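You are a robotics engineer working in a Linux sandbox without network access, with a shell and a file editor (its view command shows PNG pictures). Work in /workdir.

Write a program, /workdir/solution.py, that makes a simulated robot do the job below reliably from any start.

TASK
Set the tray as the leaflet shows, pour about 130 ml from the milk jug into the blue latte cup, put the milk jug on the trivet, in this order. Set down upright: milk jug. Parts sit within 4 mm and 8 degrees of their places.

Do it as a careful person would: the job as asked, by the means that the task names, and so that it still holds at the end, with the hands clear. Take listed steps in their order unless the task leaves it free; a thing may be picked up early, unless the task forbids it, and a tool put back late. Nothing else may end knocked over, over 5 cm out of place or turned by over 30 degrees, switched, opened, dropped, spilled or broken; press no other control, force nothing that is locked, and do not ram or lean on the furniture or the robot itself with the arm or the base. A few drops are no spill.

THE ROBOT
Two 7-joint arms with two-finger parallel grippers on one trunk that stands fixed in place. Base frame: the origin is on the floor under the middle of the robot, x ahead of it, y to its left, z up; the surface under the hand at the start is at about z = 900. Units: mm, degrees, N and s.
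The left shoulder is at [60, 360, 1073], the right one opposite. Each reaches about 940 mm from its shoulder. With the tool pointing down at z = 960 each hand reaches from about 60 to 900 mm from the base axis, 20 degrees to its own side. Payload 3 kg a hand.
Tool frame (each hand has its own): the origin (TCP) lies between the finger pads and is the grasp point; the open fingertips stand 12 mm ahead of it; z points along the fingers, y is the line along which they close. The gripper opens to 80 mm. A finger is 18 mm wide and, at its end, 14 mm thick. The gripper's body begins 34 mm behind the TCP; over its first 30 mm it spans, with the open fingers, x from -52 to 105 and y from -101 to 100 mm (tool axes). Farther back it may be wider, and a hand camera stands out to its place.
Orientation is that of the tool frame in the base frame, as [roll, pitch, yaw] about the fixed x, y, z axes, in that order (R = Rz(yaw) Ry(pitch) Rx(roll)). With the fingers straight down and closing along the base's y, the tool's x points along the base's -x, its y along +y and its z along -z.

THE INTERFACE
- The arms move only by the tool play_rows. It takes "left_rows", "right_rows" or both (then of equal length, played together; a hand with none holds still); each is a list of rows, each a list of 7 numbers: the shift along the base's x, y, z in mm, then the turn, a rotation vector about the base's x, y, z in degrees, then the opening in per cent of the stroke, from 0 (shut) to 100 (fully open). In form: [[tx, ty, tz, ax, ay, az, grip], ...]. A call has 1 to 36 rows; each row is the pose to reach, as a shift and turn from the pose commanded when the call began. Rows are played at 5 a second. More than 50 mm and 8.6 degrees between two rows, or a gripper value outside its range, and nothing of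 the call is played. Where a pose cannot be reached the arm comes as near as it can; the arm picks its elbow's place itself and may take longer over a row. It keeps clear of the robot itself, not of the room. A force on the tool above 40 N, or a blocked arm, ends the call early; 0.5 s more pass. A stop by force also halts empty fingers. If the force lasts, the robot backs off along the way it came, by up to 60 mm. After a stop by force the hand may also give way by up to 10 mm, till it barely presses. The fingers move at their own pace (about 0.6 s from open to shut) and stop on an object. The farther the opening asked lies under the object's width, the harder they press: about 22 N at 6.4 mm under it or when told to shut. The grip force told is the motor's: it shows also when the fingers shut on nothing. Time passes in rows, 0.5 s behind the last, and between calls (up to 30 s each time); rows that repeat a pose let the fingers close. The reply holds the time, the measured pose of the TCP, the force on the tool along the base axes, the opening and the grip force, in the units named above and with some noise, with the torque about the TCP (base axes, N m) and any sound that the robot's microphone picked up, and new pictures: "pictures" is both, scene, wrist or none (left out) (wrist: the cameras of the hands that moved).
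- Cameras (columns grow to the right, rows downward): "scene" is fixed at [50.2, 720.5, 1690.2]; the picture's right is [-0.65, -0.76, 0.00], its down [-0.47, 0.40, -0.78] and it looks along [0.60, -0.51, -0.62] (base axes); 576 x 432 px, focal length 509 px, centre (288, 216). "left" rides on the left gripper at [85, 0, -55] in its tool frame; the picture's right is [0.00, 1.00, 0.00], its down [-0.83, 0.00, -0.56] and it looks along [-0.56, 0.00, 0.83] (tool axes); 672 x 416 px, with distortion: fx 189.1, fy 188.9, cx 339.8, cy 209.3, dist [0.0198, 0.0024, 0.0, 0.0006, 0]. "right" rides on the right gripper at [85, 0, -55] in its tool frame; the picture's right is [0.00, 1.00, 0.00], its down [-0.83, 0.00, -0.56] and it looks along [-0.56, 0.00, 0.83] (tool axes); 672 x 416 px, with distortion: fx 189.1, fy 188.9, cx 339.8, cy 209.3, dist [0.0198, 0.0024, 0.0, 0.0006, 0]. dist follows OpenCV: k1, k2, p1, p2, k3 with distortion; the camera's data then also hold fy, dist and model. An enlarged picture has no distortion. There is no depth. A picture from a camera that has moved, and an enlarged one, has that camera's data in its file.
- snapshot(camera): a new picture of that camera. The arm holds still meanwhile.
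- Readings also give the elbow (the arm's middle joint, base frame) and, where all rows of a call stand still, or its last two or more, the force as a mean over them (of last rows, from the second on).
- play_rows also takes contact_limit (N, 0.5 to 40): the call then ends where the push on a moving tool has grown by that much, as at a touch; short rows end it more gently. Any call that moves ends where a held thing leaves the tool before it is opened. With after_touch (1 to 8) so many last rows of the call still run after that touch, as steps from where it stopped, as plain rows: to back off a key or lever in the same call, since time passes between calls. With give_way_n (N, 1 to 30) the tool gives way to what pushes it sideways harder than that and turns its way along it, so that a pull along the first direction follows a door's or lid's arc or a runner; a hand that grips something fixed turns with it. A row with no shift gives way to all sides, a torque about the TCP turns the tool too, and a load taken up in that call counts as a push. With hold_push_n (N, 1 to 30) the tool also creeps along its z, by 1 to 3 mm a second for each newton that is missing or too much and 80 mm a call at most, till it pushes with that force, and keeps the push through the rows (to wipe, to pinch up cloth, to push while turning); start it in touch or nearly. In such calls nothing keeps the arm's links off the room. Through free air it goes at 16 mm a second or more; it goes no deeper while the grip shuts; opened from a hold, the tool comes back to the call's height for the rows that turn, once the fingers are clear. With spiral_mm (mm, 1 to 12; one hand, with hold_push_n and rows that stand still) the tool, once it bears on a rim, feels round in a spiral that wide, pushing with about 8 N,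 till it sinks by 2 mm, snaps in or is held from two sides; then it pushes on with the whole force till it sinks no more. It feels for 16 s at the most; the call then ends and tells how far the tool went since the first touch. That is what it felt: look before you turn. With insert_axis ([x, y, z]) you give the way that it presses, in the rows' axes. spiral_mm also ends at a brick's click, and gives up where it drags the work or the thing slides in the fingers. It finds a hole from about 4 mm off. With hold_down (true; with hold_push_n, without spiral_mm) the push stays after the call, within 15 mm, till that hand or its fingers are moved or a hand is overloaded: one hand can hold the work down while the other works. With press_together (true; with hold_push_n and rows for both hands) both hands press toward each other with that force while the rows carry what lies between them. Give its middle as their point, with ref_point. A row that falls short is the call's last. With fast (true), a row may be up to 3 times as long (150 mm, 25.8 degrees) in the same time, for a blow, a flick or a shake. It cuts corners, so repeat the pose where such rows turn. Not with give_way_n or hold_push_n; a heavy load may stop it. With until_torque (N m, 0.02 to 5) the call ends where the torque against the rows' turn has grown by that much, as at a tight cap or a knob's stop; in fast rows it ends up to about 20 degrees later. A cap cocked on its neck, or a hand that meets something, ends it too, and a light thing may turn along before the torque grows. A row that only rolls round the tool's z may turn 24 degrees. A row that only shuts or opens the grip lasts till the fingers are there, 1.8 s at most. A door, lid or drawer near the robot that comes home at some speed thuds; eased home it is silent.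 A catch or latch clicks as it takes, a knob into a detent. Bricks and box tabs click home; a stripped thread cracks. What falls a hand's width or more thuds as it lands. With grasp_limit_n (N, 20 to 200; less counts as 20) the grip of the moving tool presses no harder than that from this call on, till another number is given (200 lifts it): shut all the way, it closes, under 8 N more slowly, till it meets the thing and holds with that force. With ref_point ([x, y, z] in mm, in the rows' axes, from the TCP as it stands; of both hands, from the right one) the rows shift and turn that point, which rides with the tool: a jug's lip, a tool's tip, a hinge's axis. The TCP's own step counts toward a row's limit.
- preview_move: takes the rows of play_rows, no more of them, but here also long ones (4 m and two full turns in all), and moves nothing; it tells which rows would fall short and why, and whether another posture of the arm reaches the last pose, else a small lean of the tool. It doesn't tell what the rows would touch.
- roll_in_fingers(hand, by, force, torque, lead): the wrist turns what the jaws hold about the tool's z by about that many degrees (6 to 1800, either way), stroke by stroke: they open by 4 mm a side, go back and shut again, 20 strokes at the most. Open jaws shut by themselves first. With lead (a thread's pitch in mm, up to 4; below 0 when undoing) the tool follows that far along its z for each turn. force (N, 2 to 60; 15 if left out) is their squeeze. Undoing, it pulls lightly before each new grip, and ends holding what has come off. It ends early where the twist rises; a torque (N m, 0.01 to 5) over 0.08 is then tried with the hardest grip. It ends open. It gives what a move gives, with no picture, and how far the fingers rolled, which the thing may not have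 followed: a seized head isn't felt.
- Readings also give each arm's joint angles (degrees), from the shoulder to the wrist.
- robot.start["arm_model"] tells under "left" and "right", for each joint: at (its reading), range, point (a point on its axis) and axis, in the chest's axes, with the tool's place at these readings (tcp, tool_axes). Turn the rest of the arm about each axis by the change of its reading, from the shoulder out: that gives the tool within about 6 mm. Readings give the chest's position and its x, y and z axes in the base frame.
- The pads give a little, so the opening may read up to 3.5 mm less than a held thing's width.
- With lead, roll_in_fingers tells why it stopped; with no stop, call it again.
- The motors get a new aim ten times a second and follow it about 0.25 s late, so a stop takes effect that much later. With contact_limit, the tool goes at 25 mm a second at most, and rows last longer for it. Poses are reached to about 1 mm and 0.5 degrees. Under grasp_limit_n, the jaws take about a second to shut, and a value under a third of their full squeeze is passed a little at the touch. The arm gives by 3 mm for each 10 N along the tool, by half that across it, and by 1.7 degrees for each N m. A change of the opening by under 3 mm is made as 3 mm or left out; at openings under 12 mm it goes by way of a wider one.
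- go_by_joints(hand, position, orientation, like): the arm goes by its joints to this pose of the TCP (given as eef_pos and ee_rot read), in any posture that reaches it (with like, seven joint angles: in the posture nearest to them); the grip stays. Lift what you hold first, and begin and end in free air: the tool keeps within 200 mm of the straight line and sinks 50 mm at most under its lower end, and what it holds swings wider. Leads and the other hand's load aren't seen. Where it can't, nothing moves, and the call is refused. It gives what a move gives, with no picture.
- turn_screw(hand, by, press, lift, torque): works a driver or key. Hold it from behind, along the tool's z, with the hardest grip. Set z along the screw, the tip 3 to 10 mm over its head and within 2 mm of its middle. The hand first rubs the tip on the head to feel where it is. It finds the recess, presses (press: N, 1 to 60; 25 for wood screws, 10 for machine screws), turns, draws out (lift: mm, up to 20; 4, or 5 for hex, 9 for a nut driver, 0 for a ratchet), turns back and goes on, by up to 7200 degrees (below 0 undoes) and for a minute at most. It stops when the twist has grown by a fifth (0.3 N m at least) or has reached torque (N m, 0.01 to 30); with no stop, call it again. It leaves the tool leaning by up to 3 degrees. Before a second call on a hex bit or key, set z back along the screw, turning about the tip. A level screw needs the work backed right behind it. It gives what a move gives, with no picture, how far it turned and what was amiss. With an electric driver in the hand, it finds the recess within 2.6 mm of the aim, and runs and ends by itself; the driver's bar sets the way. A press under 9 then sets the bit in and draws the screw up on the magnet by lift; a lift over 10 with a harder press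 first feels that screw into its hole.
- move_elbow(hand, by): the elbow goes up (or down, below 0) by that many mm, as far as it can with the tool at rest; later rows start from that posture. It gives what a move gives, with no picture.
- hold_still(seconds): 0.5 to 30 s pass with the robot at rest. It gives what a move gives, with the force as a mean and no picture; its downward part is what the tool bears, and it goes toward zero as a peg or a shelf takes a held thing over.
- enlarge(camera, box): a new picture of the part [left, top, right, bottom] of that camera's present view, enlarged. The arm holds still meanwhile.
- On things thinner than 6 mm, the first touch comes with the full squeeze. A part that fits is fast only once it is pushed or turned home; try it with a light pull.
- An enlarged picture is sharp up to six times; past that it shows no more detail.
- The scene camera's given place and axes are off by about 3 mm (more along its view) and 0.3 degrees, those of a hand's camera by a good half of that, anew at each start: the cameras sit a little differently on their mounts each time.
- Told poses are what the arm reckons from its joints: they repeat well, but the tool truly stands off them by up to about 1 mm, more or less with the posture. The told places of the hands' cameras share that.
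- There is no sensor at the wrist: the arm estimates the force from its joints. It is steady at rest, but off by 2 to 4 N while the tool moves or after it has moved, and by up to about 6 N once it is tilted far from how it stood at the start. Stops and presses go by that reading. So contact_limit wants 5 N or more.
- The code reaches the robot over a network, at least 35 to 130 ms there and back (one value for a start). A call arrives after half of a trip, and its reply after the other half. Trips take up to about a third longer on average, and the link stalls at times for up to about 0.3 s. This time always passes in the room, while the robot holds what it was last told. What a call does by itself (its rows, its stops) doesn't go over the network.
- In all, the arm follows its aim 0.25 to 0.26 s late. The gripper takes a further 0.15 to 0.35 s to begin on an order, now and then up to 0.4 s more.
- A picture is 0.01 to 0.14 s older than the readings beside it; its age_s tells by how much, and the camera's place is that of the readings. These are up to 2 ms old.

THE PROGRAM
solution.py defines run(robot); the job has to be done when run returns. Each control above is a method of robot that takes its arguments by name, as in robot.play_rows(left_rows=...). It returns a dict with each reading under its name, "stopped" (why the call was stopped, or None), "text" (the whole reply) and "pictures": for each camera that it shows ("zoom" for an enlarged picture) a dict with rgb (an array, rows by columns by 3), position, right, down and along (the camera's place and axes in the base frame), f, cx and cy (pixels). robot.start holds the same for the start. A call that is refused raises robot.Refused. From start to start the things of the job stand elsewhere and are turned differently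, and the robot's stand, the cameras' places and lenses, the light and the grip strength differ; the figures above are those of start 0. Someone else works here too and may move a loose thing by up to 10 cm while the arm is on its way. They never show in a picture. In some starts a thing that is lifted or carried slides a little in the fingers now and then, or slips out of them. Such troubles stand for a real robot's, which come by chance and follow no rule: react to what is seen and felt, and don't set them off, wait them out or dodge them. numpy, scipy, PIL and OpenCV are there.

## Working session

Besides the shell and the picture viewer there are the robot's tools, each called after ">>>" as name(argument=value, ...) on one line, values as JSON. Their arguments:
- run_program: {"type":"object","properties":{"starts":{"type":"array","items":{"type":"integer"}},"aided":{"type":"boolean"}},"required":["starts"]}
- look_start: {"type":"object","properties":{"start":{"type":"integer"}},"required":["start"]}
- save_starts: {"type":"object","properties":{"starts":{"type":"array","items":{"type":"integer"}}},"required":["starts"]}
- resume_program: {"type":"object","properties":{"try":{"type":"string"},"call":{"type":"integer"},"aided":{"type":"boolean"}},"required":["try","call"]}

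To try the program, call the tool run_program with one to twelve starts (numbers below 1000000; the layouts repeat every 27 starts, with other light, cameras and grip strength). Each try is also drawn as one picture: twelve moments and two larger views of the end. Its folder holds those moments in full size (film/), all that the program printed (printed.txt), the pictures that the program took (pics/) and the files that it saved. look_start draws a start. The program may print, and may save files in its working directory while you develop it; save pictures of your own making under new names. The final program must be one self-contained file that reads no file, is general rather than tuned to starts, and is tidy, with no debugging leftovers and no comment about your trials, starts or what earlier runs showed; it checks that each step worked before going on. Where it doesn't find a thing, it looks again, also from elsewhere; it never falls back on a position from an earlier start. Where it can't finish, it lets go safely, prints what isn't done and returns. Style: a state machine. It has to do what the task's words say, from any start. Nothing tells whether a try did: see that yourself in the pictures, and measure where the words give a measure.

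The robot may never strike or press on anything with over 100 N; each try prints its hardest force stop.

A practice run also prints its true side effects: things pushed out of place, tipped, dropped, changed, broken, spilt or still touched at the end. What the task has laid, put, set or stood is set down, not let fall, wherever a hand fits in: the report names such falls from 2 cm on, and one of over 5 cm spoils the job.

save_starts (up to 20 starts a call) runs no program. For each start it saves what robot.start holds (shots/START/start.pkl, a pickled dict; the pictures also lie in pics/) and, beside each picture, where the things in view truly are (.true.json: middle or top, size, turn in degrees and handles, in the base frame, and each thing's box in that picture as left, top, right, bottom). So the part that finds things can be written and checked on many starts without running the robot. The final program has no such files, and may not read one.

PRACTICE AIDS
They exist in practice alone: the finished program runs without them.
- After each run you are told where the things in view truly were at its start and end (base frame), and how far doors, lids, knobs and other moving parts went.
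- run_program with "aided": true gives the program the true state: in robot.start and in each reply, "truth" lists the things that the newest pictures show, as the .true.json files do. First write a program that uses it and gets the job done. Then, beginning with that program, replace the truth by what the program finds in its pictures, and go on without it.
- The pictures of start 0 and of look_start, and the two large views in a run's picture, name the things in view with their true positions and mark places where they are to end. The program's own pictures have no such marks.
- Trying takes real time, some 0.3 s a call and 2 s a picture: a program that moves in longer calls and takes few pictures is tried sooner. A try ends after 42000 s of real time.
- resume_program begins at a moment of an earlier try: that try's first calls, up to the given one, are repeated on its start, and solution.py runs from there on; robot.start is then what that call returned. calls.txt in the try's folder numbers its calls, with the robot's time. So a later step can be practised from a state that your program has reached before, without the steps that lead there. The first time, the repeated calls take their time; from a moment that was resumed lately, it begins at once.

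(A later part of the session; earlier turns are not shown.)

```bash
cd /workdir && cat src/90_service.py
```

```text
# ---------------------------------------------------------------- the job

SURVEY, INSPECTION = "survey", "inspection"
PATIENCE = 11


class Service:
    """The job as a state machine: each state is a method that returns the next state."""

    def __init__(self, robot):
        link = Link(robot)
        self.room = Room([Arm(link, side) for side in ("left", "right")])
        self.scout = Scout(self.room)
        self.pourer = Pourer(self.scout)
        self.step, self.errand = SURVEY, None
        self.done, self.given_up, self.lost = set(), set(), []
        self.setbacks = dict.fromkeys([SURVEY, INSPECTION, TRIVET, *PLACES], 0)
        self.bumped = self.stuck = False

    def run(self):
        state = self.choose_step
        while state:
            try:
                state = state()
            except (Trouble, ArithmeticError, LookupError, ValueError) as trouble:
                state = self.take_setback(trouble)
        self.report()

    def choose_step(self):
        """The first step that is neither done nor given up. The tray is inspected before the pour and at the end."""
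        self.errand = None
        steps = [SURVEY, *[name for name in PLACES if name != JUG], TRIVET, JUG]
        steps.insert(len(steps) - (JUG not in self.done), INSPECTION)
        self.step = next((step for step in steps if step not in self.done | self.given_up), None)
        if self.step is None or SURVEY in self.given_up:
            return self.finish
        if self.step not in PLACES:
            return {SURVEY: self.survey, TRIVET: self.look_for_crumbs, INSPECTION: self.inspect}[self.step]
        needed = CUP if self.step == JUG else PLACES[self.step][0]
        if needed in PLACES and self.room.offset(needed)[0] > 12:
            self.given_up.add(self.step)
            return self.choose_step
        must_turn = self.step == JUG and not JugErrand.is_ready(self.room, not self.pourer.is_done)
        self.errand = JugTurning(self.scout) if must_turn else errand_for(self.step, self.scout)
        return self.plan

    def survey(self):
        self.scout.survey()
        self.done.add(SURVEY)
        return self.choose_step

    def look_for_crumbs(self):
        self.scout.review([TRIVET])
        crumbs = None if self.room.riders(TRIVET) else self.scout.crumbs()
        if crumbs is None:
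            self.done.add(TRIVET)
            return self.choose_step
        self.errand = TrivetSliding(self.scout, crumbs)
        return self.plan

    def plan(self):
        if not self.errand.plan(self.setbacks[self.step]):
            for arm in self.room.arms:
                self.room.park(arm)
            self.errand.slack = 1.8
            if not self.errand.plan(self.setbacks[self.step]):
                self.lost.append(self.step)
                raise Trouble(f"there is no way to take the {self.step}")
        return self.approach

    def must_pour(self):
        return isinstance(self.errand, JugErrand) and not self.pourer.is_done

    def is_loaded(self):
        return any(arm.held for arm in self.room.arms)

    def approach(self):
        if self.must_pour():
            self.pourer.post_watcher()
        else:
            self.errand.make_room()
        self.errand.approach()
        return self.take

    def take(self):
        self.errand.take()
        return self.pour if self.must_pour() else self.carry

    def pour(self):
        self.pourer.come_up()
        self.errand.make_sure()
        self.pourer.pour()
        if not self.pourer.is_done:
            raise Trouble(f"only {self.pourer.milk:.0f} ml are in the cup")
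        self.errand.make_room()
        self.errand.make_sure()
        return self.carry

    def carry(self):
        self.errand.carry()
        return self.set_down

    def set_down(self):
        self.errand.set_down()
        return self.check

    def check(self):
        if not self.errand.check():
            raise Trouble(f"the {self.step} doesn't sit right")
        if not isinstance(self.errand, JugTurning):
            self.done.add(self.step)
            self.done.discard(INSPECTION)
        return self.choose_step

    def inspect(self):
        """Looks over what has been placed; what has since left its place is to be done again."""
        placed = [name for name in PLACES if name in self.done]
        self.scout.review([TRAY] + [name for name in placed if name != JUG])
        if JUG in placed:
            self.scout.review([TRIVET, JUG])
        self.done -= {name for name in placed if not errand_for(name, self.scout).is_in_place(1.5)}
        self.done.add(INSPECTION)
        return self.choose_step

    def take_setback(self, trouble):
        print(f"{self.step or 'end'}: {trouble}")
        if self.step is None:
            return None
        self.setbacks[self.step] += 1
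        self.bumped |= isinstance(trouble, Stopped)
        self.stuck |= isinstance(trouble, Stuck)
        if isinstance(trouble, Lost):
            self.lost.append(trouble.name)
        if isinstance(trouble, Moved) and trouble.name == TRIVET:
            self.done.discard(TRIVET)
        return self.recover if self.setbacks[self.step] < 2 * PATIENCE else self.finish

    def recover(self):
        """Gets the hand into a safe state: clear of the things, or with its load securely held."""
        errand = self.errand
        worn_out = self.setbacks[self.step] >= (PATIENCE // 3 if self.step == TRIVET else PATIENCE)
        needs_hand = self.step == JUG and TRIVET not in self.done | self.given_up
        if errand and errand.arm:
            errand.hitches += 1
            if errand.arm.held and not errand.holds():
                self.lost.append(errand.name)
                self.bumped = False
            elif errand.arm.held and not (worn_out or needs_hand or errand.engaged or errand.hitches > 3):
                return self.search
            elif errand.arm.held:
                self.lost.append(errand.name)
                errand.put_back()
            errand.release(self.room.pose(errand.name))
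        if worn_out:
            self.given_up.add(self.step)
            self.lost.clear()
        return self.search

    def search(self):
        """Frees an arm that is stuck and finds again what is missing; after a bump, looks everything over."""
        self.lost = [name for name in self.lost if not self.room.holder(name)]
        if self.stuck:
            self.stuck = False
            self.room.untangle()
        if self.bumped and SURVEY in self.done:
            self.bumped = False
            for name in [name for name in self.room.poses if not self.room.holder(name) and name not in self.lost]:
                self.scout.review([name])
        if self.lost and self.is_loaded():
            self.errand.withdraw()
        while self.lost:
            self.scout.find_again(self.lost[0])
            self.lost = [name for name in self.lost if name != self.lost[0]]
        if not self.is_loaded():
            return self.choose_step
        if self.must_pour():
            self.pourer.post_watcher()
            return self.pour
        self.errand.make_room()
        return self.carry

    def finish(self):
        self.step = None
        if self.is_loaded():
            self.errand.put_back()
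        for arm in self.room.arms:
            self.room.park(arm)
        for arm in self.room.arms:
            self.room.move(arm, [arm.home])

    def report(self):
        undone = [f"the {name} is not in its place" for name in PLACES if name not in self.done]
        if not self.pourer.is_done:
            undone.append("the milk is not poured")
        print("Not done: " + "; ".join(undone) if undone else f"Done, with {self.pourer.milk:.0f} ml of milk.")


def run(robot):
    Service(robot).run()
```

```bash
cd /workdir && cat src/20_arm.py src/30_things.py
```

```text
# ---------------------------------------------------------------- arms

FULL_OPENING = 80.0
FINGERTIP = 12.5
PAD_MIDDLE = 4.0
EMPTY = frame(axes=DOWN)
HAND = [
    box((-20, 20), (-101, 101), (-34, -56)),
    box((-30, 30), (-101, 101), (-56, -112)),
    box((-52, -30), (-18, 18), (-45, -80)),
    box((30, 105), (-18, 18), (-45, -80)),
    disc(50, (-230, -112)),
    box((-25, 25), (-95, -50), (-115, -160)),
]
HAND_BODY = np.concatenate([solid.skin() for solid in HAND])
LINK_RADIUS = 66.0
READY_JOINTS = (0, -20, 0, 108, 0, 88, 0)


class Trouble(Exception):
    """A step did not go as it should."""


class Moved(Trouble):
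    """A thing is not where it was."""

    def __init__(self, name):
        super().__init__(f"the {name} is not where it was")
        self.name = name


class Lost(Moved):
    """A thing has moved, and it is not known where to."""


class Missing(Trouble):
    """A search has found nothing."""


class Stopped(Trouble):
    """The robot cut a move short."""


class Stuck(Trouble):
    """An arm can't get where it should."""


def hand_skin(opening):
    """Points on the hand, in the tool frame."""
    x, side, z = grid((-9, 9), (-1, 1), (FINGERTIP, -4.5, -22))
    inner = np.stack([x, side * opening / 2, z], -1)
    outer = np.stack([x, side * (opening / 2 + np.where(z < -10, 25, 14)), z], -1)
    return np.concatenate([inner, outer, HAND_BODY])


def finger_solids(opening):
    """The fingers and the plate that they run on, in the tool frame."""
    solids = [box((-25, 25), (-101, 101), (-34, -56))]
    for side in (-1, 1):
        inner = side * (opening / 2 - 1)
        solids += [box((-10, 10), (inner, inner + side * 16), (-5, FINGERTIP + 1)),
                   box((-12, 12), (inner, inner + side * 28), (-34, -5))]
    return solids


def crowding(solids, points, radius=0.0):
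    """Grows as a way passes a solid closer than its ends do, and is infinite if it runs into one."""
    cost = 0.0
    for solid in solids:
        if solid.gap(points.mean(1)).min() > length(np.ptp(points[0], axis=0)) + radius:
            continue
        gaps = solid.gap(points).min(1) - radius
        ends = min(gaps[0], max(gaps[-1], -solid.margin)) - 1.5
        if gaps.min() < min(0, ends):
            return np.inf
        cost += 0.05 * max(0, min(15, ends) - gaps.min())
    return cost


class Kinematics:
    """Foretells the joint angles along a path: the arm moves its joints as little as it can."""

    def __init__(self, start, side):
        model = start["arm_model"][side]
        chest = frame(start["chest position"], vec(start["chest axes"]).T)
        self.zero, self.limits = vec(model["at"]), vec(model["range"]).T
        self.points = apply(chest, vec(model["point"]))
        self.axes = unit(vec(model["axis"]) @ chest[:3, :3].T)
        self.tool = chest @ frame(model["tcp"], vec(model["tool_axes"]).T)
        self.cross = np.cross(np.eye(3), self.axes[:, None, :])

    def forward(self, joints):
        """The tool poses, and the points and axes of the joints, for a stack of joint angles."""
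        angle = np.radians(joints - self.zero)[..., None, None]
        turns = np.eye(3) + np.sin(angle) * self.cross + (1 - np.cos(angle)) * (self.cross @ self.cross)
        points, axes = np.empty((2, len(joints), 7, 3))
        rotation, offset = np.eye(3), np.zeros(3)
        for i in range(7):
            points[:, i], axes[:, i] = rotation @ self.points[i] + offset, rotation @ self.axes[i]
            rotation = rotation @ turns[:, i]
            offset = points[:, i] - rotation @ self.points[i]
        return frame(offset, rotation) @ self.tool, points, axes

    def track(self, joints, paths):
        """The joint angles along each path, and how much the worst posture on it strains the arm."""
        joints = np.array(np.broadcast_to(joints, (len(paths), 7)))
        history, strain, slack = [], np.zeros(len(paths)), np.maximum(2 - self.margins(joints), 0)
        for goal in np.swapaxes(paths, 0, 1):
            for _ in range(3):
                pose, points, axes = self.forward(joints)
                twist = np.cross(pose[:, :3, :3], goal[:, :3, :3], axis=1).sum(2) / 2
                error = np.concatenate([(place_of(goal) - place_of(pose)) / 300, twist], 1)
                rates = np.concatenate([np.cross(axes, place_of(pose)[:, None] - points) / 300, axes], 2)
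                pull = np.linalg.solve(np.swapaxes(rates, 1, 2) @ rates + 1e-3 * np.eye(6), error[..., None])
                joints = joints + np.clip(np.degrees(rates @ pull)[..., 0], -25, 25)
            history.append(joints)
            strain = np.maximum(strain, self.strain(joints, slack) + np.where(length(error) > 0.006, np.inf, 0))
        return np.stack(history, 1), strain

    def margins(self, joints):
        """The degrees left to each joint's limits, to a stretched elbow and to a straight wrist."""
        low, high = self.limits
        return np.concatenate([joints - low - 5, high - joints - 5, 2 * (joints[:, [3]] - 38), joints[:, [5]] - 12], 1)

    def strain(self, joints, slack=0.0):
        margins = self.margins(joints) + slack
        return np.where(margins.min(1) < 0, np.inf, (np.maximum(1 - margins / 25, 0) ** 2).sum(1))

    def rate(self, joints, goals, in_hand=EMPTY):
        """What it costs to bring the tool from these joint angles to each goal, and the joint angles there."""
        joints = np.broadcast_to(joints, (len(goals), 7))
        starts = self.forward(joints)[0]
        costs, ends = [], []
        for long_way in (False, True):
            paths = glide(starts @ in_hand, goals @ in_hand, 14, long_way) @ inverse(in_hand)[..., None, :, :]
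            history, strain = self.track(joints, paths)
            costs.append(strain + np.abs(history[:, -1] - joints).max(1) / 600)
            ends.append(history[:, -1])
        return np.min(costs, 0), np.array(ends)[np.argmin(costs, 0), np.arange(len(goals))]

    def links(self, joints):
        """The middles of balls that cover the forearm and the wrist."""
        points = self.forward(joints)[1]
        part = np.linspace(0, 1, 6)[:, None]
        return points[:, [3]] * (1 - part) + points[:, [4]] * part


class Stance:
    """An arm's posture and load, as they are or as they would be."""

    def __init__(self, kinematics, joints, pose, opening, held=None, in_hand=EMPTY):
        self.kinematics, self.joints, self.pose, self.in_hand = kinematics, joints, pose, in_hand
        load = [apply(in_hand, solid.skin(16)) for solid in SHAPES.get(held, ())]
        self.skin = np.concatenate([hand_skin(opening)] + load)

    def along(self, path):
        """The joint angles along a path, and the strain on it."""
        history, strain = self.kinematics.track(self.joints, np.array(path)[None])
        return history[0], strain[0]

    def crowding(self, path, history, solids):
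        links = self.kinematics.links(np.concatenate([[self.joints], history]))
        return (crowding(solids, links, LINK_RADIUS)
                + crowding(solids, apply(np.concatenate([[self.pose], path]), self.skin)))

    def easiest(self, paths, detours, solids):
        """The best of the paths that are free. None if there is none."""
        history, strain = self.kinematics.track(self.joints, paths)
        costs = strain + detours + np.abs(history[:, -1] - self.joints).max(1) / 600
        best, least = None, np.inf
        for i in np.argsort(costs):
            if costs[i] >= least:
                break
            cost = costs[i] + self.crowding(paths[i], history[i], solids)
            if cost < least:
                best, least = paths[i], cost
        return best

    def route(self, goal, solids):
        """A low way to the goal: up or back, across and down."""
        a, b = self.pose @ self.in_hand, goal @ self.in_hand
        rise, back_a, back_b = grid((0, 15, 30, 55, 95, 150, 230, 320), (0, 100, 220), (0, 100, 220))
        height = min(a[2, 3], b[2, 3]) + rise

        def corner(end, back):
            inward = unit(self.kinematics.points[0, :2] - end[:2, 3])
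            return shift(back * inward[0], back * inward[1], np.maximum(height - end[2, 3], 0)) @ end

        first, second = corner(a, back_a), corner(b, back_b)
        paths = np.concatenate([np.concatenate(
            [glide(a, first, 6), glide(first, second, 24, long_way), glide(second, b, 6)], 1)
            for long_way in (False, True)]) @ inverse(self.in_hand)
        return self.easiest(paths, np.tile(rise / 1000 + (back_a + back_b) / 1500, 2), solids)

    def skim(self, goal, solids, ground, gap):
        """A straight or bowed way to the goal that keeps just that gap over the counter and the ground's solids."""
        a, b, bows = self.pose @ self.in_hand, goal @ self.in_hand, np.arange(-60, 61, 20)
        aside = np.outer(np.sin(np.linspace(0, np.pi, 64)), unit(np.cross(UP, place_of(b - a))))
        paths = frame(np.multiply.outer(bows, aside)) @ glide(a, b, len(aside)) @ inverse(self.in_hand)
        points = apply(paths, self.skin[apply(self.pose, self.skin)[:, 2] < a[2, 3] + 70])
        floor = np.max([solid.top_under(points, gap) for solid in ground], 0, initial=COUNTER_TOP)
        paths[:, :-1, 2, 3] += (floor + gap - points[..., 2]).max(-1)[:, :-1]
        return self.easiest(paths, np.abs(bows) / 200, solids)


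class Link:
    """Calls the robot and keeps its newest readings."""

    def __init__(self, robot):
        self.robot, self.readings = robot, dict(robot.start)

    def call(self, name, **arguments):
        try:
            reply = getattr(self.robot, name)(**arguments)
        except self.robot.Refused as refusal:
            raise Trouble(f"{name} was refused: {refusal}") from None
        self.readings.update(reply)
        return reply


class Arm:
    def __init__(self, link, side):
        self.link, self.side = link, side
        self.kinematics = Kinematics(link.readings, side)
        self.asked_opening = min(self.opening, FULL_OPENING)
        self.held, self.in_hand, self.home = None, EMPTY, self.pose
        self.camera = Camera(self, link.readings["pictures"][side])

    def reading(self, name):
        return self.link.readings[f"{self.side}_{name}"]

    @property
    def pose(self):
        axes = Rotation.from_euler("xyz", self.reading("ee_rot"), degrees=True).as_matrix()
        return frame(self.reading("eef_pos"), axes)

    @property
    def joints(self):
        return vec(self.reading("joint angles"))

    @property
    def opening(self):
        return self.reading("opening")

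    @property
    def stance(self):
        opening = max(self.asked_opening if not self.held else 0, self.opening)
        return Stance(self.kinematics, self.joints, self.pose, opening, self.held, self.in_hand)

    def limbs(self, margin=0.0):
        shoulder, elbow, wrist = self.kinematics.forward(self.joints[None])[1][0, [0, 3, 4]]
        return [rod(shoulder, elbow, LINK_RADIUS, margin),
                rod(elbow, wrist + 60 * unit(wrist - elbow), LINK_RADIUS, margin)]

    def solids(self):
        """This arm as an obstacle to the other."""
        return [box((-55, 105), (-101, 101), (-260, FINGERTIP)).placed(self.pose, 25), *self.limbs(39)]

    def blinds(self):
        """What of this arm can hide things from the other's camera. The forearm meets the wrist from one side."""
        hand = [*HAND, *finger_solids(self.opening), disc(LINK_RADIUS, (-330, -200))]
        _, (points,), (axes,) = self.kinematics.forward(self.joints[None])
        wrist, ahead, aside = points[4], unit(points[4] - points[3]), axes[5] * (-1 if self.side == "left" else 1)
        offset_link = rod(wrist + 70 * aside + 50 * ahead, wrist + 35 * aside - 230 * ahead, 48)
        return [solid.placed(self.pose) for solid in hand] + self.limbs() + [offset_link]

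    def play(self, poses, **options):
        """Plays one call. Returns why it was stopped, if it was."""
        now = self.pose
        grip = np.full((len(poses), 1), 100 * self.asked_opening / FULL_OPENING)
        rows = np.concatenate([place_of(poses) - place_of(now), turn_between(now, poses), grip], 1)
        return self.link.call("play_rows", **{f"{self.side}_rows": rows.round(3).tolist()}, **options)["stopped"]

    def set_opening(self, opening, rows=2, **options):
        self.asked_opening = float(np.clip(opening, 0, FULL_OPENING))
        self.play(np.array([self.pose] * rows), **options)

    def follow(self, path, pace=1.0, touch=None):
        """Moves the tool along the poses, easing in and out. Returns whether it ended at a touch."""
        path = np.concatenate([[self.pose], np.reshape(path, (-1, 4, 4))])
        steps, turns = np.diff(place_of(path), axis=0), turn_between(path[:-1], path[1:])
        rows = np.maximum(np.maximum(length(steps) / 36, length(turns) / 6.2) / pace, 1e-6)
        clock = np.concatenate([[0], np.cumsum(rows)])
        calls = int(np.ceil(clock[-1] / 34))
        count = int(np.ceil(clock[-1] / calls))
        part = np.arange(1, count + 1) / count
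        if touch is None:
            part = 0.4 * part + 0.6 * part ** 2 * (3 - 2 * part)
        for call in range(calls):
            index = np.interp((call + part) * clock[-1] / calls, clock, np.arange(len(path)))
            before = np.minimum(index.astype(int), len(steps) - 1)
            share = (index - before)[:, None]
            poses = frame(place_of(path[before]) + share * steps[before],
                          (turn(share * turns[before]) @ path[before])[:, :3, :3])
            stopped = self.play(poses, **({"contact_limit": touch} if touch else {}))
            if stopped and touch:
                return True
            if stopped:
                raise Stopped(f"the {self.side} arm was stopped: {stopped}")
            if not near(self.pose, poses[-1], 8, 4):
                raise Stuck(f"the {self.side} arm fell short")
        return False

    def settle_at(self, pose, pace=0.5):
        """Goes to a near pose, and once more if it stands off."""
        self.follow(pose, pace)
        if not near(self.pose, pose, 0.6, 1):
            self.follow(pose, pace)

    def raise_elbow(self):
        self.link.call("move_elbow", hand=self.side, by=250)

    def relax(self):
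        """Brings the arm back to its easiest posture, with the tool where it is."""
        if np.abs(self.joints - READY_JOINTS).max() > 20:
            self.link.call("go_by_joints", hand=self.side, position=self.reading("eef_pos"),
                           orientation=self.reading("ee_rot"), like=list(READY_JOINTS))
# ---------------------------------------------------------------- the things

TRAY, TRIVET, MACHINE = "serving board", "trivet", "espresso machine"
SAUCER, CUP, JUG, SPOON = "latte saucer", "blue latte cup", "milk jug", "latte spoon"
BISCUIT_DISH, BISCUIT, SUGAR_DISH, SUGAR = "biscuit dish", "almond biscuit", "sugar dish", "sugar lump"

COUNTER_TOP = 900.0
BOARD_TOP = COUNTER_TOP + 9.5
WORKTOP = box((-2000, 2000), (-2000, 2000), (0, BOARD_TOP))

# A thing's frame has its origin under the middle of its foot, z up and x toward its handle.
SHAPES = {
    TRAY: [box((-165, 165), (-95, 95), (0, 16), 0.5)],
    TRIVET: [disc(56, (0, 8), 1)],
    SAUCER: [disc(70, (15, 21), 3), disc(50, (7, 15), 3), disc(30, (0, 7), 3)],
    BISCUIT_DISH: [disc(29, (11, 22), 0.5), disc(23, (0, 11), 0.5)],
    SUGAR_DISH: [disc(24, (10, 19), 0.5), disc(18, (0, 10), 0.5)],
    BISCUIT: [disc(16.5, (0, 19), 3)],
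    SUGAR: [box((-8, 8), (-8, 8), (0, 16), 3)],
    SPOON: [box((-60, 60), (-11, 11), (0, 8), 4)],
    CUP: [disc(50, (20, 65), 3), disc(43, (7, 20), 3), disc(33, (0, 7), 3), box((45, 85), (-6, 6), (15, 60), 3)],
    JUG: [disc(44, (0, 70), 3), disc(42, (70, 110), 3),
          box((41, 77), (-9, 9), (28, 104), 4), box((-58, -35), (-12, 12), (90, 110), 5)],
}

# Measured from the spot under the machine's power button: its body, its drip tray, its filter handle,
# the things along the wall, and the room that the leaflet leans in.
FURNITURE = [
    box((-18, 400), (-178, 92), (0, 560), 15),
    box((-57, 0), (-178, 92), (0, 61), 8),
    rod((-105, -65, 193), (0, -94, 208), 14, 20),
    box((85, 400), (-900, -178), (0, 150), 10),
    box((0, 330), (70, 600), (-200, 0)).placed(shift(x=-400) @ ry(-54), 8),
    box((-210, 400), (70, 600), (0, 268), 8),
]
# Till the machine is found, the hands stay high and near the robot.
UNSEEN = [box((730, 2000), (-2000, 2000), (0, 1500)), box((300, 2000), (-2000, 2000), (0, COUNTER_TOP + 280))]

# The leaflet's steps and then the jug: what each goes on, its place there, and the turn after which it looks the same.
PLACES = {
    SAUCER: (TRAY, shift(-78, 0, 11), 0),
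    BISCUIT_DISH: (TRAY, shift(48, 34, 11), 0),
    BISCUIT: (BISCUIT_DISH, shift(z=8), 0),
    SUGAR_DISH: (TRAY, shift(122, 34, 11), 0),
    SUGAR: (SUGAR_DISH, shift(z=8), 90),
    SPOON: (TRAY, shift(80, -52, 11), 360),
    CUP: (SAUCER, shift(z=8) @ rz(180), 360),
    JUG: (TRIVET, shift(z=8), 0),
}
PARKING = {"left": shift(330, 400, 1270) @ EMPTY, "right": shift(330, -400, 1270) @ EMPTY}


def is_aloft(pose):
    """Whether a hand has room there for its arm to change its posture."""
    return pose[2, 3] > 1200 and pose[0, 3] < 560


class Room:
    """Where the things are believed to be, and the ways between them."""

    def __init__(self, arms):
        self.arms, self.poses, self.machine = arms, {}, None
        self.level = 25.0   # how high the drink stands in the cup

    def other(self, arm):
        return self.arms[arm is self.arms[0]]

    def holder(self, name):
        return next((arm for arm in self.arms if arm.held == name), None)

    def pose(self, name):
        arm = self.holder(name)
        return arm.pose @ arm.in_hand if arm else self.poses[name]

    def goal(self, name):
        """A thing's place. Where its base sits a hair off its own, that is halfway between the two."""
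        base, place, _ = PLACES[name]
        spot = place_of(self.poses[base])
        if base in PLACES and length(place_of(self.goal(base)) - spot) < 3.5:
            spot = (spot + place_of(self.goal(base))) / 2
        return frame(spot) @ rz(yaw_of(self.poses[TRAY])) @ place

    def offset(self, name):
        """How far a thing is from its place: sideways and upward in mm, turned and tilted in degrees."""
        pose, period = inverse(self.goal(name)) @ self.pose(name), PLACES[name][2]
        middle = at(pose, *LOOKS[name].middle) - LOOKS[name].middle
        turned = abs(wrapped(lean_and_spin(pose)[1], period)) if period else 0.0
        return vec(length(middle[:2]), abs(middle[2]), turned, tilt_of(pose))

    def riders(self, name):
        """What stands in its place on the thing, or on that in turn."""
        parts = [part for part, (base, _, _) in PLACES.items() if base == name and {base, part} <= set(self.poses)
                 and not self.holder(part) and self.offset(part)[0] < 12]
        return parts + [rider for part in parts for rider in self.riders(part)]

    def note(self, name, pose):
        """Takes in a sighting. What stands on the thing has moved with it. The trivet counts as lying flat."""
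        if name == TRIVET:
            pose = shift(*at(pose, z=6)[:2], COUNTER_TOP)
        if name in self.poses:
            old = self.poses[name]
            motion = pose @ inverse(old) if name == TRAY else frame(place_of(pose) - place_of(old))
            for part in self.riders(name):
                self.poses[part] = motion @ self.poses[part]
        self.poses[name] = pose
        arm = self.holder(name)
        if arm:
            arm.in_hand = inverse(arm.pose) @ pose

    def top(self, name):
        return place_of(self.pose(name))[2] + max(place_of(solid.pose)[2] + solid.half[2] for solid in SHAPES[name])

    def things(self, without=()):
        return [solid.placed(self.pose(name)) for name in self.poses if name not in without for solid in SHAPES[name]]

    def furniture(self):
        return UNSEEN if self.machine is None else [solid.placed(self.machine) for solid in FURNITURE]

    def solids(self, without=()):
        return [WORKTOP] + self.furniture() + self.things(without)

    def obstacles(self, arm):
        return self.solids([arm.held]) + self.other(arm).solids()

    def move(self, arm, goals, pace=1.0, route=Stance.route):
        """Moves the tool to the first of the goals that has a free way. Returns whether one had."""
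        for goal in goals:
            way = route(arm.stance, goal, self.obstacles(arm))
            if way is not None:
                arm.follow(way, pace)
                return True
        return False

    def park(self, arm):
        if not near(arm.pose, PARKING[arm.side], 10, 5):
            if not self.move(arm, [PARKING[arm.side]]):
                raise Stuck(f"the {arm.side} arm has no way out")
            arm.relax()

    def untangle(self):
        """Lifts the empty hands clear of the things, whatever their arms' postures, and unwinds the arms."""
        for arm in [arm for arm in self.arms if not arm.held]:
            for _ in range(2):
                if not is_aloft(arm.pose):
                    self.draw_out(arm)
            if is_aloft(arm.pose):
                arm.relax()

    def draw_out(self, arm):
        back, aside = grid((0, -80, -160), vec(0, 80, 160) * np.sign(PARKING[arm.side][1, 3]))
        ways = glide(arm.pose, shift(back, aside, max(1270 - arm.pose[2, 3], 0)) @ arm.pose, 30)
        solids, skin = self.obstacles(arm), arm.stance.skin
        costs = vec([crowding(solids, apply(np.concatenate([[arm.pose], way]), skin)) for way in ways])
        for way in ways[cheapest(costs + (back - np.abs(aside)) / 1000, 1)]:
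            arm.play(way)
```

```bash
cd /workdir && cat src/60_scout.py; sed -n 130,216p src/10_geometry.py; cat dev/y6.py; cat dev/pt.sh; cat dev/build.sh
```

```text
# ---------------------------------------------------------------- finding things

# Where the left camera stands, from what it looks at (the right one opposite), and how much wider it then searches.
VIEWPOINTS = [((-140, 195, 420), 1.0), ((-40, 170, 340), 1.4), ((-270, 190, 330), 1.9)]
LOOKOUTS = {"left": shift(400, 300, 1290) @ EMPTY, "right": shift(400, -120, 1290) @ EMPTY}
SHOWS_WELL = 0.4


class Scout:
    """Finds the things with the cameras on the hands, and keeps the room up to date."""

    def __init__(self, room):
        self.room, self.arms = room, room.arms
        self.letdowns, self.specks = [], np.zeros((0, 3))

    def survey(self):
        """Finds the tray, then what stands behind it, then what lies to its right."""
        room = self.room
        counter = np.stack(grid(range(300, 830, 8), range(-160, 500, 8), (COUNTER_TOP,)), -1)
        for arm in self.arms:
            arm.asked_opening = FULL_OPENING
            room.move(arm, [LOOKOUTS[arm.side]])
        for arm in self.arms:
            arm.camera.calibrate(counter, counter[(counter[:, 0] > 480) & (counter[:, 1] < 420)])
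        if not self.spot(TRAY, self.views(counter, self.arms), counter.mean(0), 400):
            self.find([TRAY], counter.mean(0), 300)
        tray = place_of(room.poses[TRAY])
        self.find([CUP, JUG, MACHINE], tray + (170, -10, 0), 190, stand_off=(-70, -30, 0))
        self.track(TRAY, self.arms)
        self.find([SAUCER, BISCUIT_DISH, SUGAR_DISH, SPOON, BISCUIT, SUGAR], tray + (30, -370, 9), 230)
        self.find([TRIVET], tray + (280, -270, 0), 150, stand_off=(-150, 0, 0))

    def post(self, arm, eye, points):
        """Brings a hand's camera near the eye, to look at the points. Returns whether it got there."""
        other = self.room.other(arm)
        stands = arm.camera.stands(eye, points, self.room.obstacles(arm), other.blinds() if other.held else [])
        return self.room.move(arm, stands[:6])

    def station(self, middle, half, eye):
        """Posts the free hands on both sides of a square, first the one that has to give way."""
        leftward = middle[1] > np.mean([place_of(arm.pose)[1] for arm in self.arms])
        for arm in self.arms if leftward else self.arms[::-1]:
            if not arm.held:
                side = 1 if arm.side == "left" else -1
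                self.post(arm, middle + eye * (1, side, 1), square(middle, min(half, 170)))

    def views(self, points, arms):
        return [arm.camera.view(points, self.room.other(arm).blinds()) for arm in arms if arm.camera.faces(points)]

    def close_ups(self, name, pose, arms):
        skin = np.concatenate([solid.skin(30) for solid in SHAPES[name]])
        return self.views(apply(pose, skin + 14 * unit(skin - LOOKS[name].middle)), arms)

    def blinds(self, name):
        """What may hide the thing."""
        return self.room.things([name, PLACES.get(name, (None,))[0]])

    def find(self, names, middle, half, stand_off=(0, 0, 0)):
        """Searches for things round the middle; those that don't show, further out and from elsewhere."""
        for eye, growth in VIEWPOINTS:
            self.station(middle + stand_off, half, vec(eye))
            reach = half * growth
            count = int(np.ceil(2 * reach / max(260, 7 * min(LOOKS[name].size for name in names))))
            steps = reach * ((2 * np.arange(count) + 1) / count - 1)
            views = [view for x, y in zip(*grid(steps, steps))
                     for view in self.views(square(middle + (x, y, 15), reach / count + 15), self.arms)]
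            names = [name for name in names if not (
                self.spot_machine(growth) if name == MACHINE else self.spot(name, views, middle, reach))]
            if not names:
                return
        raise Missing(f"can't find the {' or the '.join(names)}")

    def find_again(self, name):
        """Searches for a thing that is no longer where it was: near there, and then all over the counter."""
        poses = self.room.poses
        self.letdowns.append((name, at(poses[name], *LOOKS[name].middle)))
        height = UP * (COUNTER_TOP if name in (TRAY, TRIVET, CUP, JUG) else BOARD_TOP)
        try:
            self.find([name], place_of(poses[name]) * (1, 1, 0) + height, 130)
        except Missing:
            self.find([name], place_of(poses[TRAY]) * (1, 1, 0) + (30, -250, 0) + height, 280)

    def letdowns_at(self, name, pose):
        """How often the thing has been missed at that place."""
        middle = at(pose, *LOOKS[name].middle)
        return sum(what == name and length(where - middle) < 10 for what, where in self.letdowns)

    def review(self, names):
        """Looks at things that stand together from above, and searches for those that have gone."""
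        places = np.array([place_of(self.room.poses[name]) for name in names])
        self.station((places.min(0) + places.max(0)) / 2, 150, vec(VIEWPOINTS[0][0]))
        for name in names:
            is_covered = name == TRIVET and self.room.riders(name)
            if self.track(name, self.arms) is False and not is_covered:
                self.find_again(name)

    def credit(self, name, pose):
        """How likely it is that the thing lies there, for all else that is known."""
        room, middle = self.room, at(pose, *LOOKS[name].middle)[None]
        is_sunk = middle[0, 2] < COUNTER_TOP + (-3 if name == TRIVET else 3)
        if is_sunk or room.machine is not None and clearance(room.furniture()[:4], middle) < -10:
            return 0.0
        credit = 0.93 ** self.letdowns_at(name, pose)
        if name in PLACES and PLACES[name][0] in room.poses and length(place_of(pose - room.goal(name))) > 12:
            others = room.things([name, *room.riders(name)])
            credit *= 0.7 if clearance(others, place_of(pose)[None] + 3 * UP) < -0.5 else 1.0
        return credit

    def spot(self, name, views, middle, half):
        """Looks for the thing in the views, then closely at the likeliest places. Returns whether it is there."""
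        look = LOOKS[name]
        found = [(merit * self.credit(name, pose), pose) for pose, merit in search(look, views, middle, half)]
        found.sort(key=lambda pair: -pair[0])
        best, most = None, SHOWS_WELL
        for merit, pose in found[:3]:
            if merit > max(0.25, 0.8 * found[0][0]):
                close_ups = self.close_ups(name, pose, self.arms)
                starts = jitter(pose, look, np.minimum(look.freedom[:3], 1.5), np.minimum(look.freedom[3:], 6), 20)
                pose, close_merit = identify(look, starts, close_ups, 2.0, self.blinds(name) if name == TRAY else ())
                merit = (merit + 2 * close_merit * self.credit(name, pose)) / 3
                if merit > most:
                    best, most = pose, merit
        if best is not None:
            self.room.note(name, face_up(best) if name == SUGAR else best)
        return best is not None

    def spot_machine(self, growth):
        """Looks for the machine's drip tray behind the tray, the cup and the jug."""
        room, look = self.room, LOOKS[MACHINE]
        behind = {TRAY: (305, 108, 0), CUP: (120, 56, 0), JUG: (133, 180, 0)}
        guess = np.median([place_of(room.poses[name]) + behind[name] for name in behind if name in room.poses], 0)
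        guess[2], reach = COUNTER_TOP, 42 * growth
        views = self.views(guess + np.stack(grid((-120, 50), (-230, 140), (0, 70)), -1), self.arms)
        starts = frame(guess) @ shift(*grid(np.arange(-reach, reach, 7), np.arange(-reach, reach, 10)))
        best = max(fit(look, starts, views, 3, vec(20, 20, 1.5, 0.1, 0.1, 1), room.things()),
                   key=lambda match: match.share - length(place_of(match.pose) - guess) / 600)
        if best.share > SHOWS_WELL:
            room.machine = best.pose
        return best.share > SHOWS_WELL

    def track(self, name, arms, views=None):
        """Looks whether a thing is about where it is believed to be, and notes where just.

        Returns whether it is, or None if too little of it is in sight to tell.
        """
        look, belief, blinds, holder = LOOKS[name], self.room.pose(name), self.blinds(name), self.room.holder(name)
        views = [view for view in views or self.close_ups(name, belief, arms) if look.in_sight(belief, view, blinds)]
        if not views:
            return None
        loose = bool(holder or look.lean and (name != CUP or tilt_of(belief) > 2))
        sway = 0.4 if not loose or look.bulk is not None else 1.0 if holder and name == SUGAR else 5.0
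        close = vec(6, 6, 4 if name == SPOON else 1.2, sway, sway, 6 if loose else 3)
        far = vec(24, 24, look.freedom[2], *close[3:] * (3 if loose else (1, 1, 4)))
        drift, is_half_hidden = len(views) > 1, holder and look.size < 40
        spin_shows = len(look.spins) > 1 and (name != CUP or any(
            view.shows(apply(belief, mirrored(CUP_HANDLE)), blinds).mean() > 0.7 for view in views))

        def better(old, new, lead):
            """The pads' own edges mislead: between them, edges have to fit better and not just be more."""
            fits_better = new.share > old.share + 0.04 or not is_half_hidden
            return new if fits_better and new.evidence > old.evidence + lead else old

        starts = jitter(belief, look, close[:3] / 3.5, close[3:] / 2)
        match = best_fit(look, starts, views, 2.0, close, blinds, drift, belief)
        if is_half_hidden:
            match = better(fit(look, belief[None], views, 1.0, close / 3, blinds, drift)[0], match, 0.06)
        starts = [jitter(belief, look, far[:3] / 3.5, far[3:] / 2, 36), [match.pose]]
        if holder and name in SAGS:
            starts.append(sags(belief, look, at(holder.pose, z=10), *SAGS[name]))
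        elif spin_shows:
            starts.append(match.pose @ rz(vec(look.spins)[1:]))
        pose, share, _ = better(match, best_fit(look, np.concatenate(starts), views, 3.5, far, blinds, drift), 0.05)
        if share < SHOWS_WELL:
            return False
        if not spin_shows:
            pose = pose @ rz(-lean_and_spin(inverse(belief) @ pose)[1])
        self.room.note(name, face_up(pose) if name == SUGAR and not holder else pose)
        return True

    def crumbs(self):
        """The middle of the dark specks at the trivet's rim, or of those that it has come to cover, or None."""
        outward = place_of(rz(np.arange(0, 360, 0.5)) @ shift(x=1))
        middle = place_of(self.room.poses[TRIVET]) * (1, 1, 0) + (COUNTER_TOP + 1.5) * UP
        points = middle + np.arange(58, 64)[:, None, None] * outward
        blinds, specks = self.room.things(), np.zeros(points.shape[:2], bool)
        for view in self.views(points[-1], self.arms):
            light = view.sample(view.project(points), 0.7).sum(-1)
            specks |= (light < 0.7 * grey_closing(light, (1, 21), mode="wrap")) & view.shows(points, blinds)
        if specks.sum() > 24:
            self.specks = points[specks]
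        close = self.specks[length(self.specks - middle) < 66]
        return close.mean(0) if len(close) else None


def varied(costs, count):
    """The indices of some finite costs: the very lowest, and ever fewer of the higher ones."""
    order = cheapest(costs, len(costs))
    count = min(count, len(order))
    return order[np.arange(count) + ((len(order) - count) * np.linspace(0, 1, count) ** 4).astype(int)]


def square(middle, half):
    """The corners of a level square."""
    return middle + np.stack(grid((-half, half), (-half, half), (0,)), -1)


def hand_axes(heading=0.0, tilt=0.0, roll=0.0):
    """Fingers down, then leant toward the heading; at roll 0 the camera trails the fingers."""
    return rz(heading) @ ry(-np.asarray(tilt)) @ frame(axes=DOWN) @ rz(roll)


class Solid:
    """A box or a cylinder that the hands keep clear of, by a margin."""

    def __init__(self, pose, half, is_round, margin=0.0):
        self.pose, self.half, self.is_round, self.margin = pose, vec(half), is_round, margin

    def placed(self, pose, margin=0.0):
        return Solid(pose @ self.pose, self.half, self.is_round, self.margin + margin)

    def gap(self, points):
        local = (points - place_of(self.pose)) @ self.pose[:3, :3]
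        x, y, z = np.moveaxis(np.abs(local) - self.half, -1, 0)
        if self.is_round:
            x, y = np.hypot(local[..., 0], local[..., 1]) - self.half[0], np.minimum(z, 0)
        outside = np.sqrt(np.maximum(x, 0) ** 2 + np.maximum(y, 0) ** 2 + np.maximum(z, 0) ** 2)
        return outside + np.minimum(np.maximum(np.maximum(x, y), z), 0) - self.margin

    def top_under(self, points, leeway):
        """The height of this upright solid's top, for the points that lie over it or that close beside it."""
        height = place_of(self.pose)[2]
        is_over = self.gap(points * (1, 1, 0) + height * UP) + self.margin < leeway
        return np.where(is_over, height + self.half[2], 0)

    def blocks(self, eye, points):
        """Whether the solid stands between the eye and each point."""
        start = (eye - place_of(self.pose)) @ self.pose[:3, :3]
        ray = (points - eye) @ self.pose[:3, :3] + 1e-9
        crossings = np.stack([(-self.half - start) / ray, (self.half - start) / ray])
        enter, leave = crossings.min(0).max(-1), crossings.max(0).min(-1)
        if self.is_round:
            flat = (ray[..., :2] ** 2).sum(-1)
            nearest = -ray[..., :2] @ start[:2] / flat
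            chord = np.sqrt(np.maximum(nearest ** 2 + (self.half[0] ** 2 - start[:2] @ start[:2]) / flat, 0))
            enter, leave = np.maximum(enter, nearest - chord), np.minimum(leave, nearest + chord)
        return np.maximum(enter, 0) < np.minimum(leave, 0.995)

    def skin(self, spacing=24.0):
        """Points spread over the surface."""
        steps = [np.linspace(-h, h, int(2 * h / spacing) + 2) for h in self.half]
        if self.is_round:
            angle, z = grid(np.linspace(0, 2 * np.pi, int(7 * self.half[0] / spacing) + 6), steps[2])
            points = np.stack([self.half[0] * np.cos(angle), self.half[0] * np.sin(angle), z], -1)
        else:
            points = np.stack(grid(*steps), -1)
            points = points[(np.abs(points) > self.half - 1e-6).any(1)]
        return apply(self.pose, points)


def box(x, y, z, margin=0.0):
    span = vec(x, y, z)
    return Solid(frame(span.mean(1)), np.abs(span[:, 1] - span[:, 0]) / 2, False, margin)


def disc(radius, z, margin=0.0):
    return Solid(shift(z=np.mean(z)), (radius, radius, (z[1] - z[0]) / 2), True, margin)


def rod(a, b, radius, margin=0.0):
    a, b = vec(a), vec(b)
    along = unit(b - a)
    lean = unit(np.cross(UP, along)) * np.degrees(np.arccos(along[2]))
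    return Solid(frame((a + b) / 2) @ turn(lean), (radius, radius, length(b - a) / 2), True, margin)


def clearance(solids, points, radius=0.0):
    """The least gap between the solids and each set of points (or of balls with that radius)."""
    gaps = [(solid.gap(points) - radius).min(-1) for solid in solids]
    return np.min(gaps, 0) if gaps else np.full(points.shape[:-2], np.inf)
# only survey + saucer + cup; the cup is carried several times, and the fingers are loosened on purpose on the way
_init=Service.__init__
D.cycles=[[135],[122],[85],[150,55],[98],[110]]; D.marks=[]
def init(s,robot):
    _init(s,robot); s.given_up={TRIVET,INSPECTION,*[n for n in PLACES if n not in(SAUCER,CUP)]}
Service.__init__=init
Service.finish=lambda s: None
_take=Service.take
def take(s):
    if s.step==CUP: D.marks=D.cycles.pop(0) if D.cycles else []; s.setbacks[CUP]=0 if D.marks else s.setbacks[CUP]
    return _take(s)
Service.take=take
_sd=Service.set_down
def set_down(s):
    if s.step==CUP and D.cycles:
        D.marks=[]; s.errand.put_back(); s.errand.look_at(CUP); return s.choose_step
    return _sd(s)
Service.set_down=set_down
_play=Arm.play
def play(s,poses,**o):
    if s.held==CUP and D.marks and D.tag!='take':
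        d=length((place_of(poses@s.in_hand)-place_of(D.job.room.goal(CUP)))[:,:2]); k=np.flatnonzero(d<D.marks[0]+8)
        if len(k):
            k=k[0]; m=D.marks.pop(0); poses=np.concatenate([poses,[poses[-1]]*max(k+7-len(poses),1)]); now=s.pose
            grip=np.zeros((len(poses),1)); grip[k:k+3]=15.5
            rows=np.concatenate([place_of(poses)-place_of(now),turn_between(now,poses),grip],1)
            r=s.link.call('play_rows',**{f'{s.side}_rows':rows.round(3).tolist()},**o)
            say('  LOOSENED at',m,'rows',d.round(),'k',k,'z %.0f'%(place_of(poses[k]@s.in_hand)[2]-900),'o',s.opening,'F',s.reading('contact_force')); return r['stopped']
    return _play(s,poses,**o)
Arm.play=play
_ts=Service.take_setback
def ts(s,t):
    r=_ts(s,t); return None if D.T[CUP]['tilt']>35 else r
Service.take_setback=ts
cd /workdir; export OMP_NUM_THREADS=1 OPENBLAS_NUM_THREADS=1
(python3 ${1:-dev/plan_test.py} $(seq 0 13) > tmp/o1 2>&1 &  python3 ${1:-dev/plan_test.py} $(seq 14 26) > tmp/o2 2>&1; wait); cat tmp/o1 tmp/o2 | cut -c1-200 | uniq | sed 's/Done, with.*//' | paste -s -d' ' | sed 's/ calls [0-9]* relax [0-9]* t [0-9]* cpu \([0-9]*\) */\n/g; s/  */ /g' | cut -c1-330
#!/bin/bash
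# build.sh [extra files] -> solution.py
cd /workdir; python3 - "$@" <<'P'
import sys,glob
fs=sorted(glob.glob('src/*.py'))+['dev/'+a for a in sys.argv[1:]]
open('solution.py','w').write('\n\n\n'.join(open(f).read().strip('\n') for f in fs)+'\n')
P
python3 -m py_compile solution.py
```

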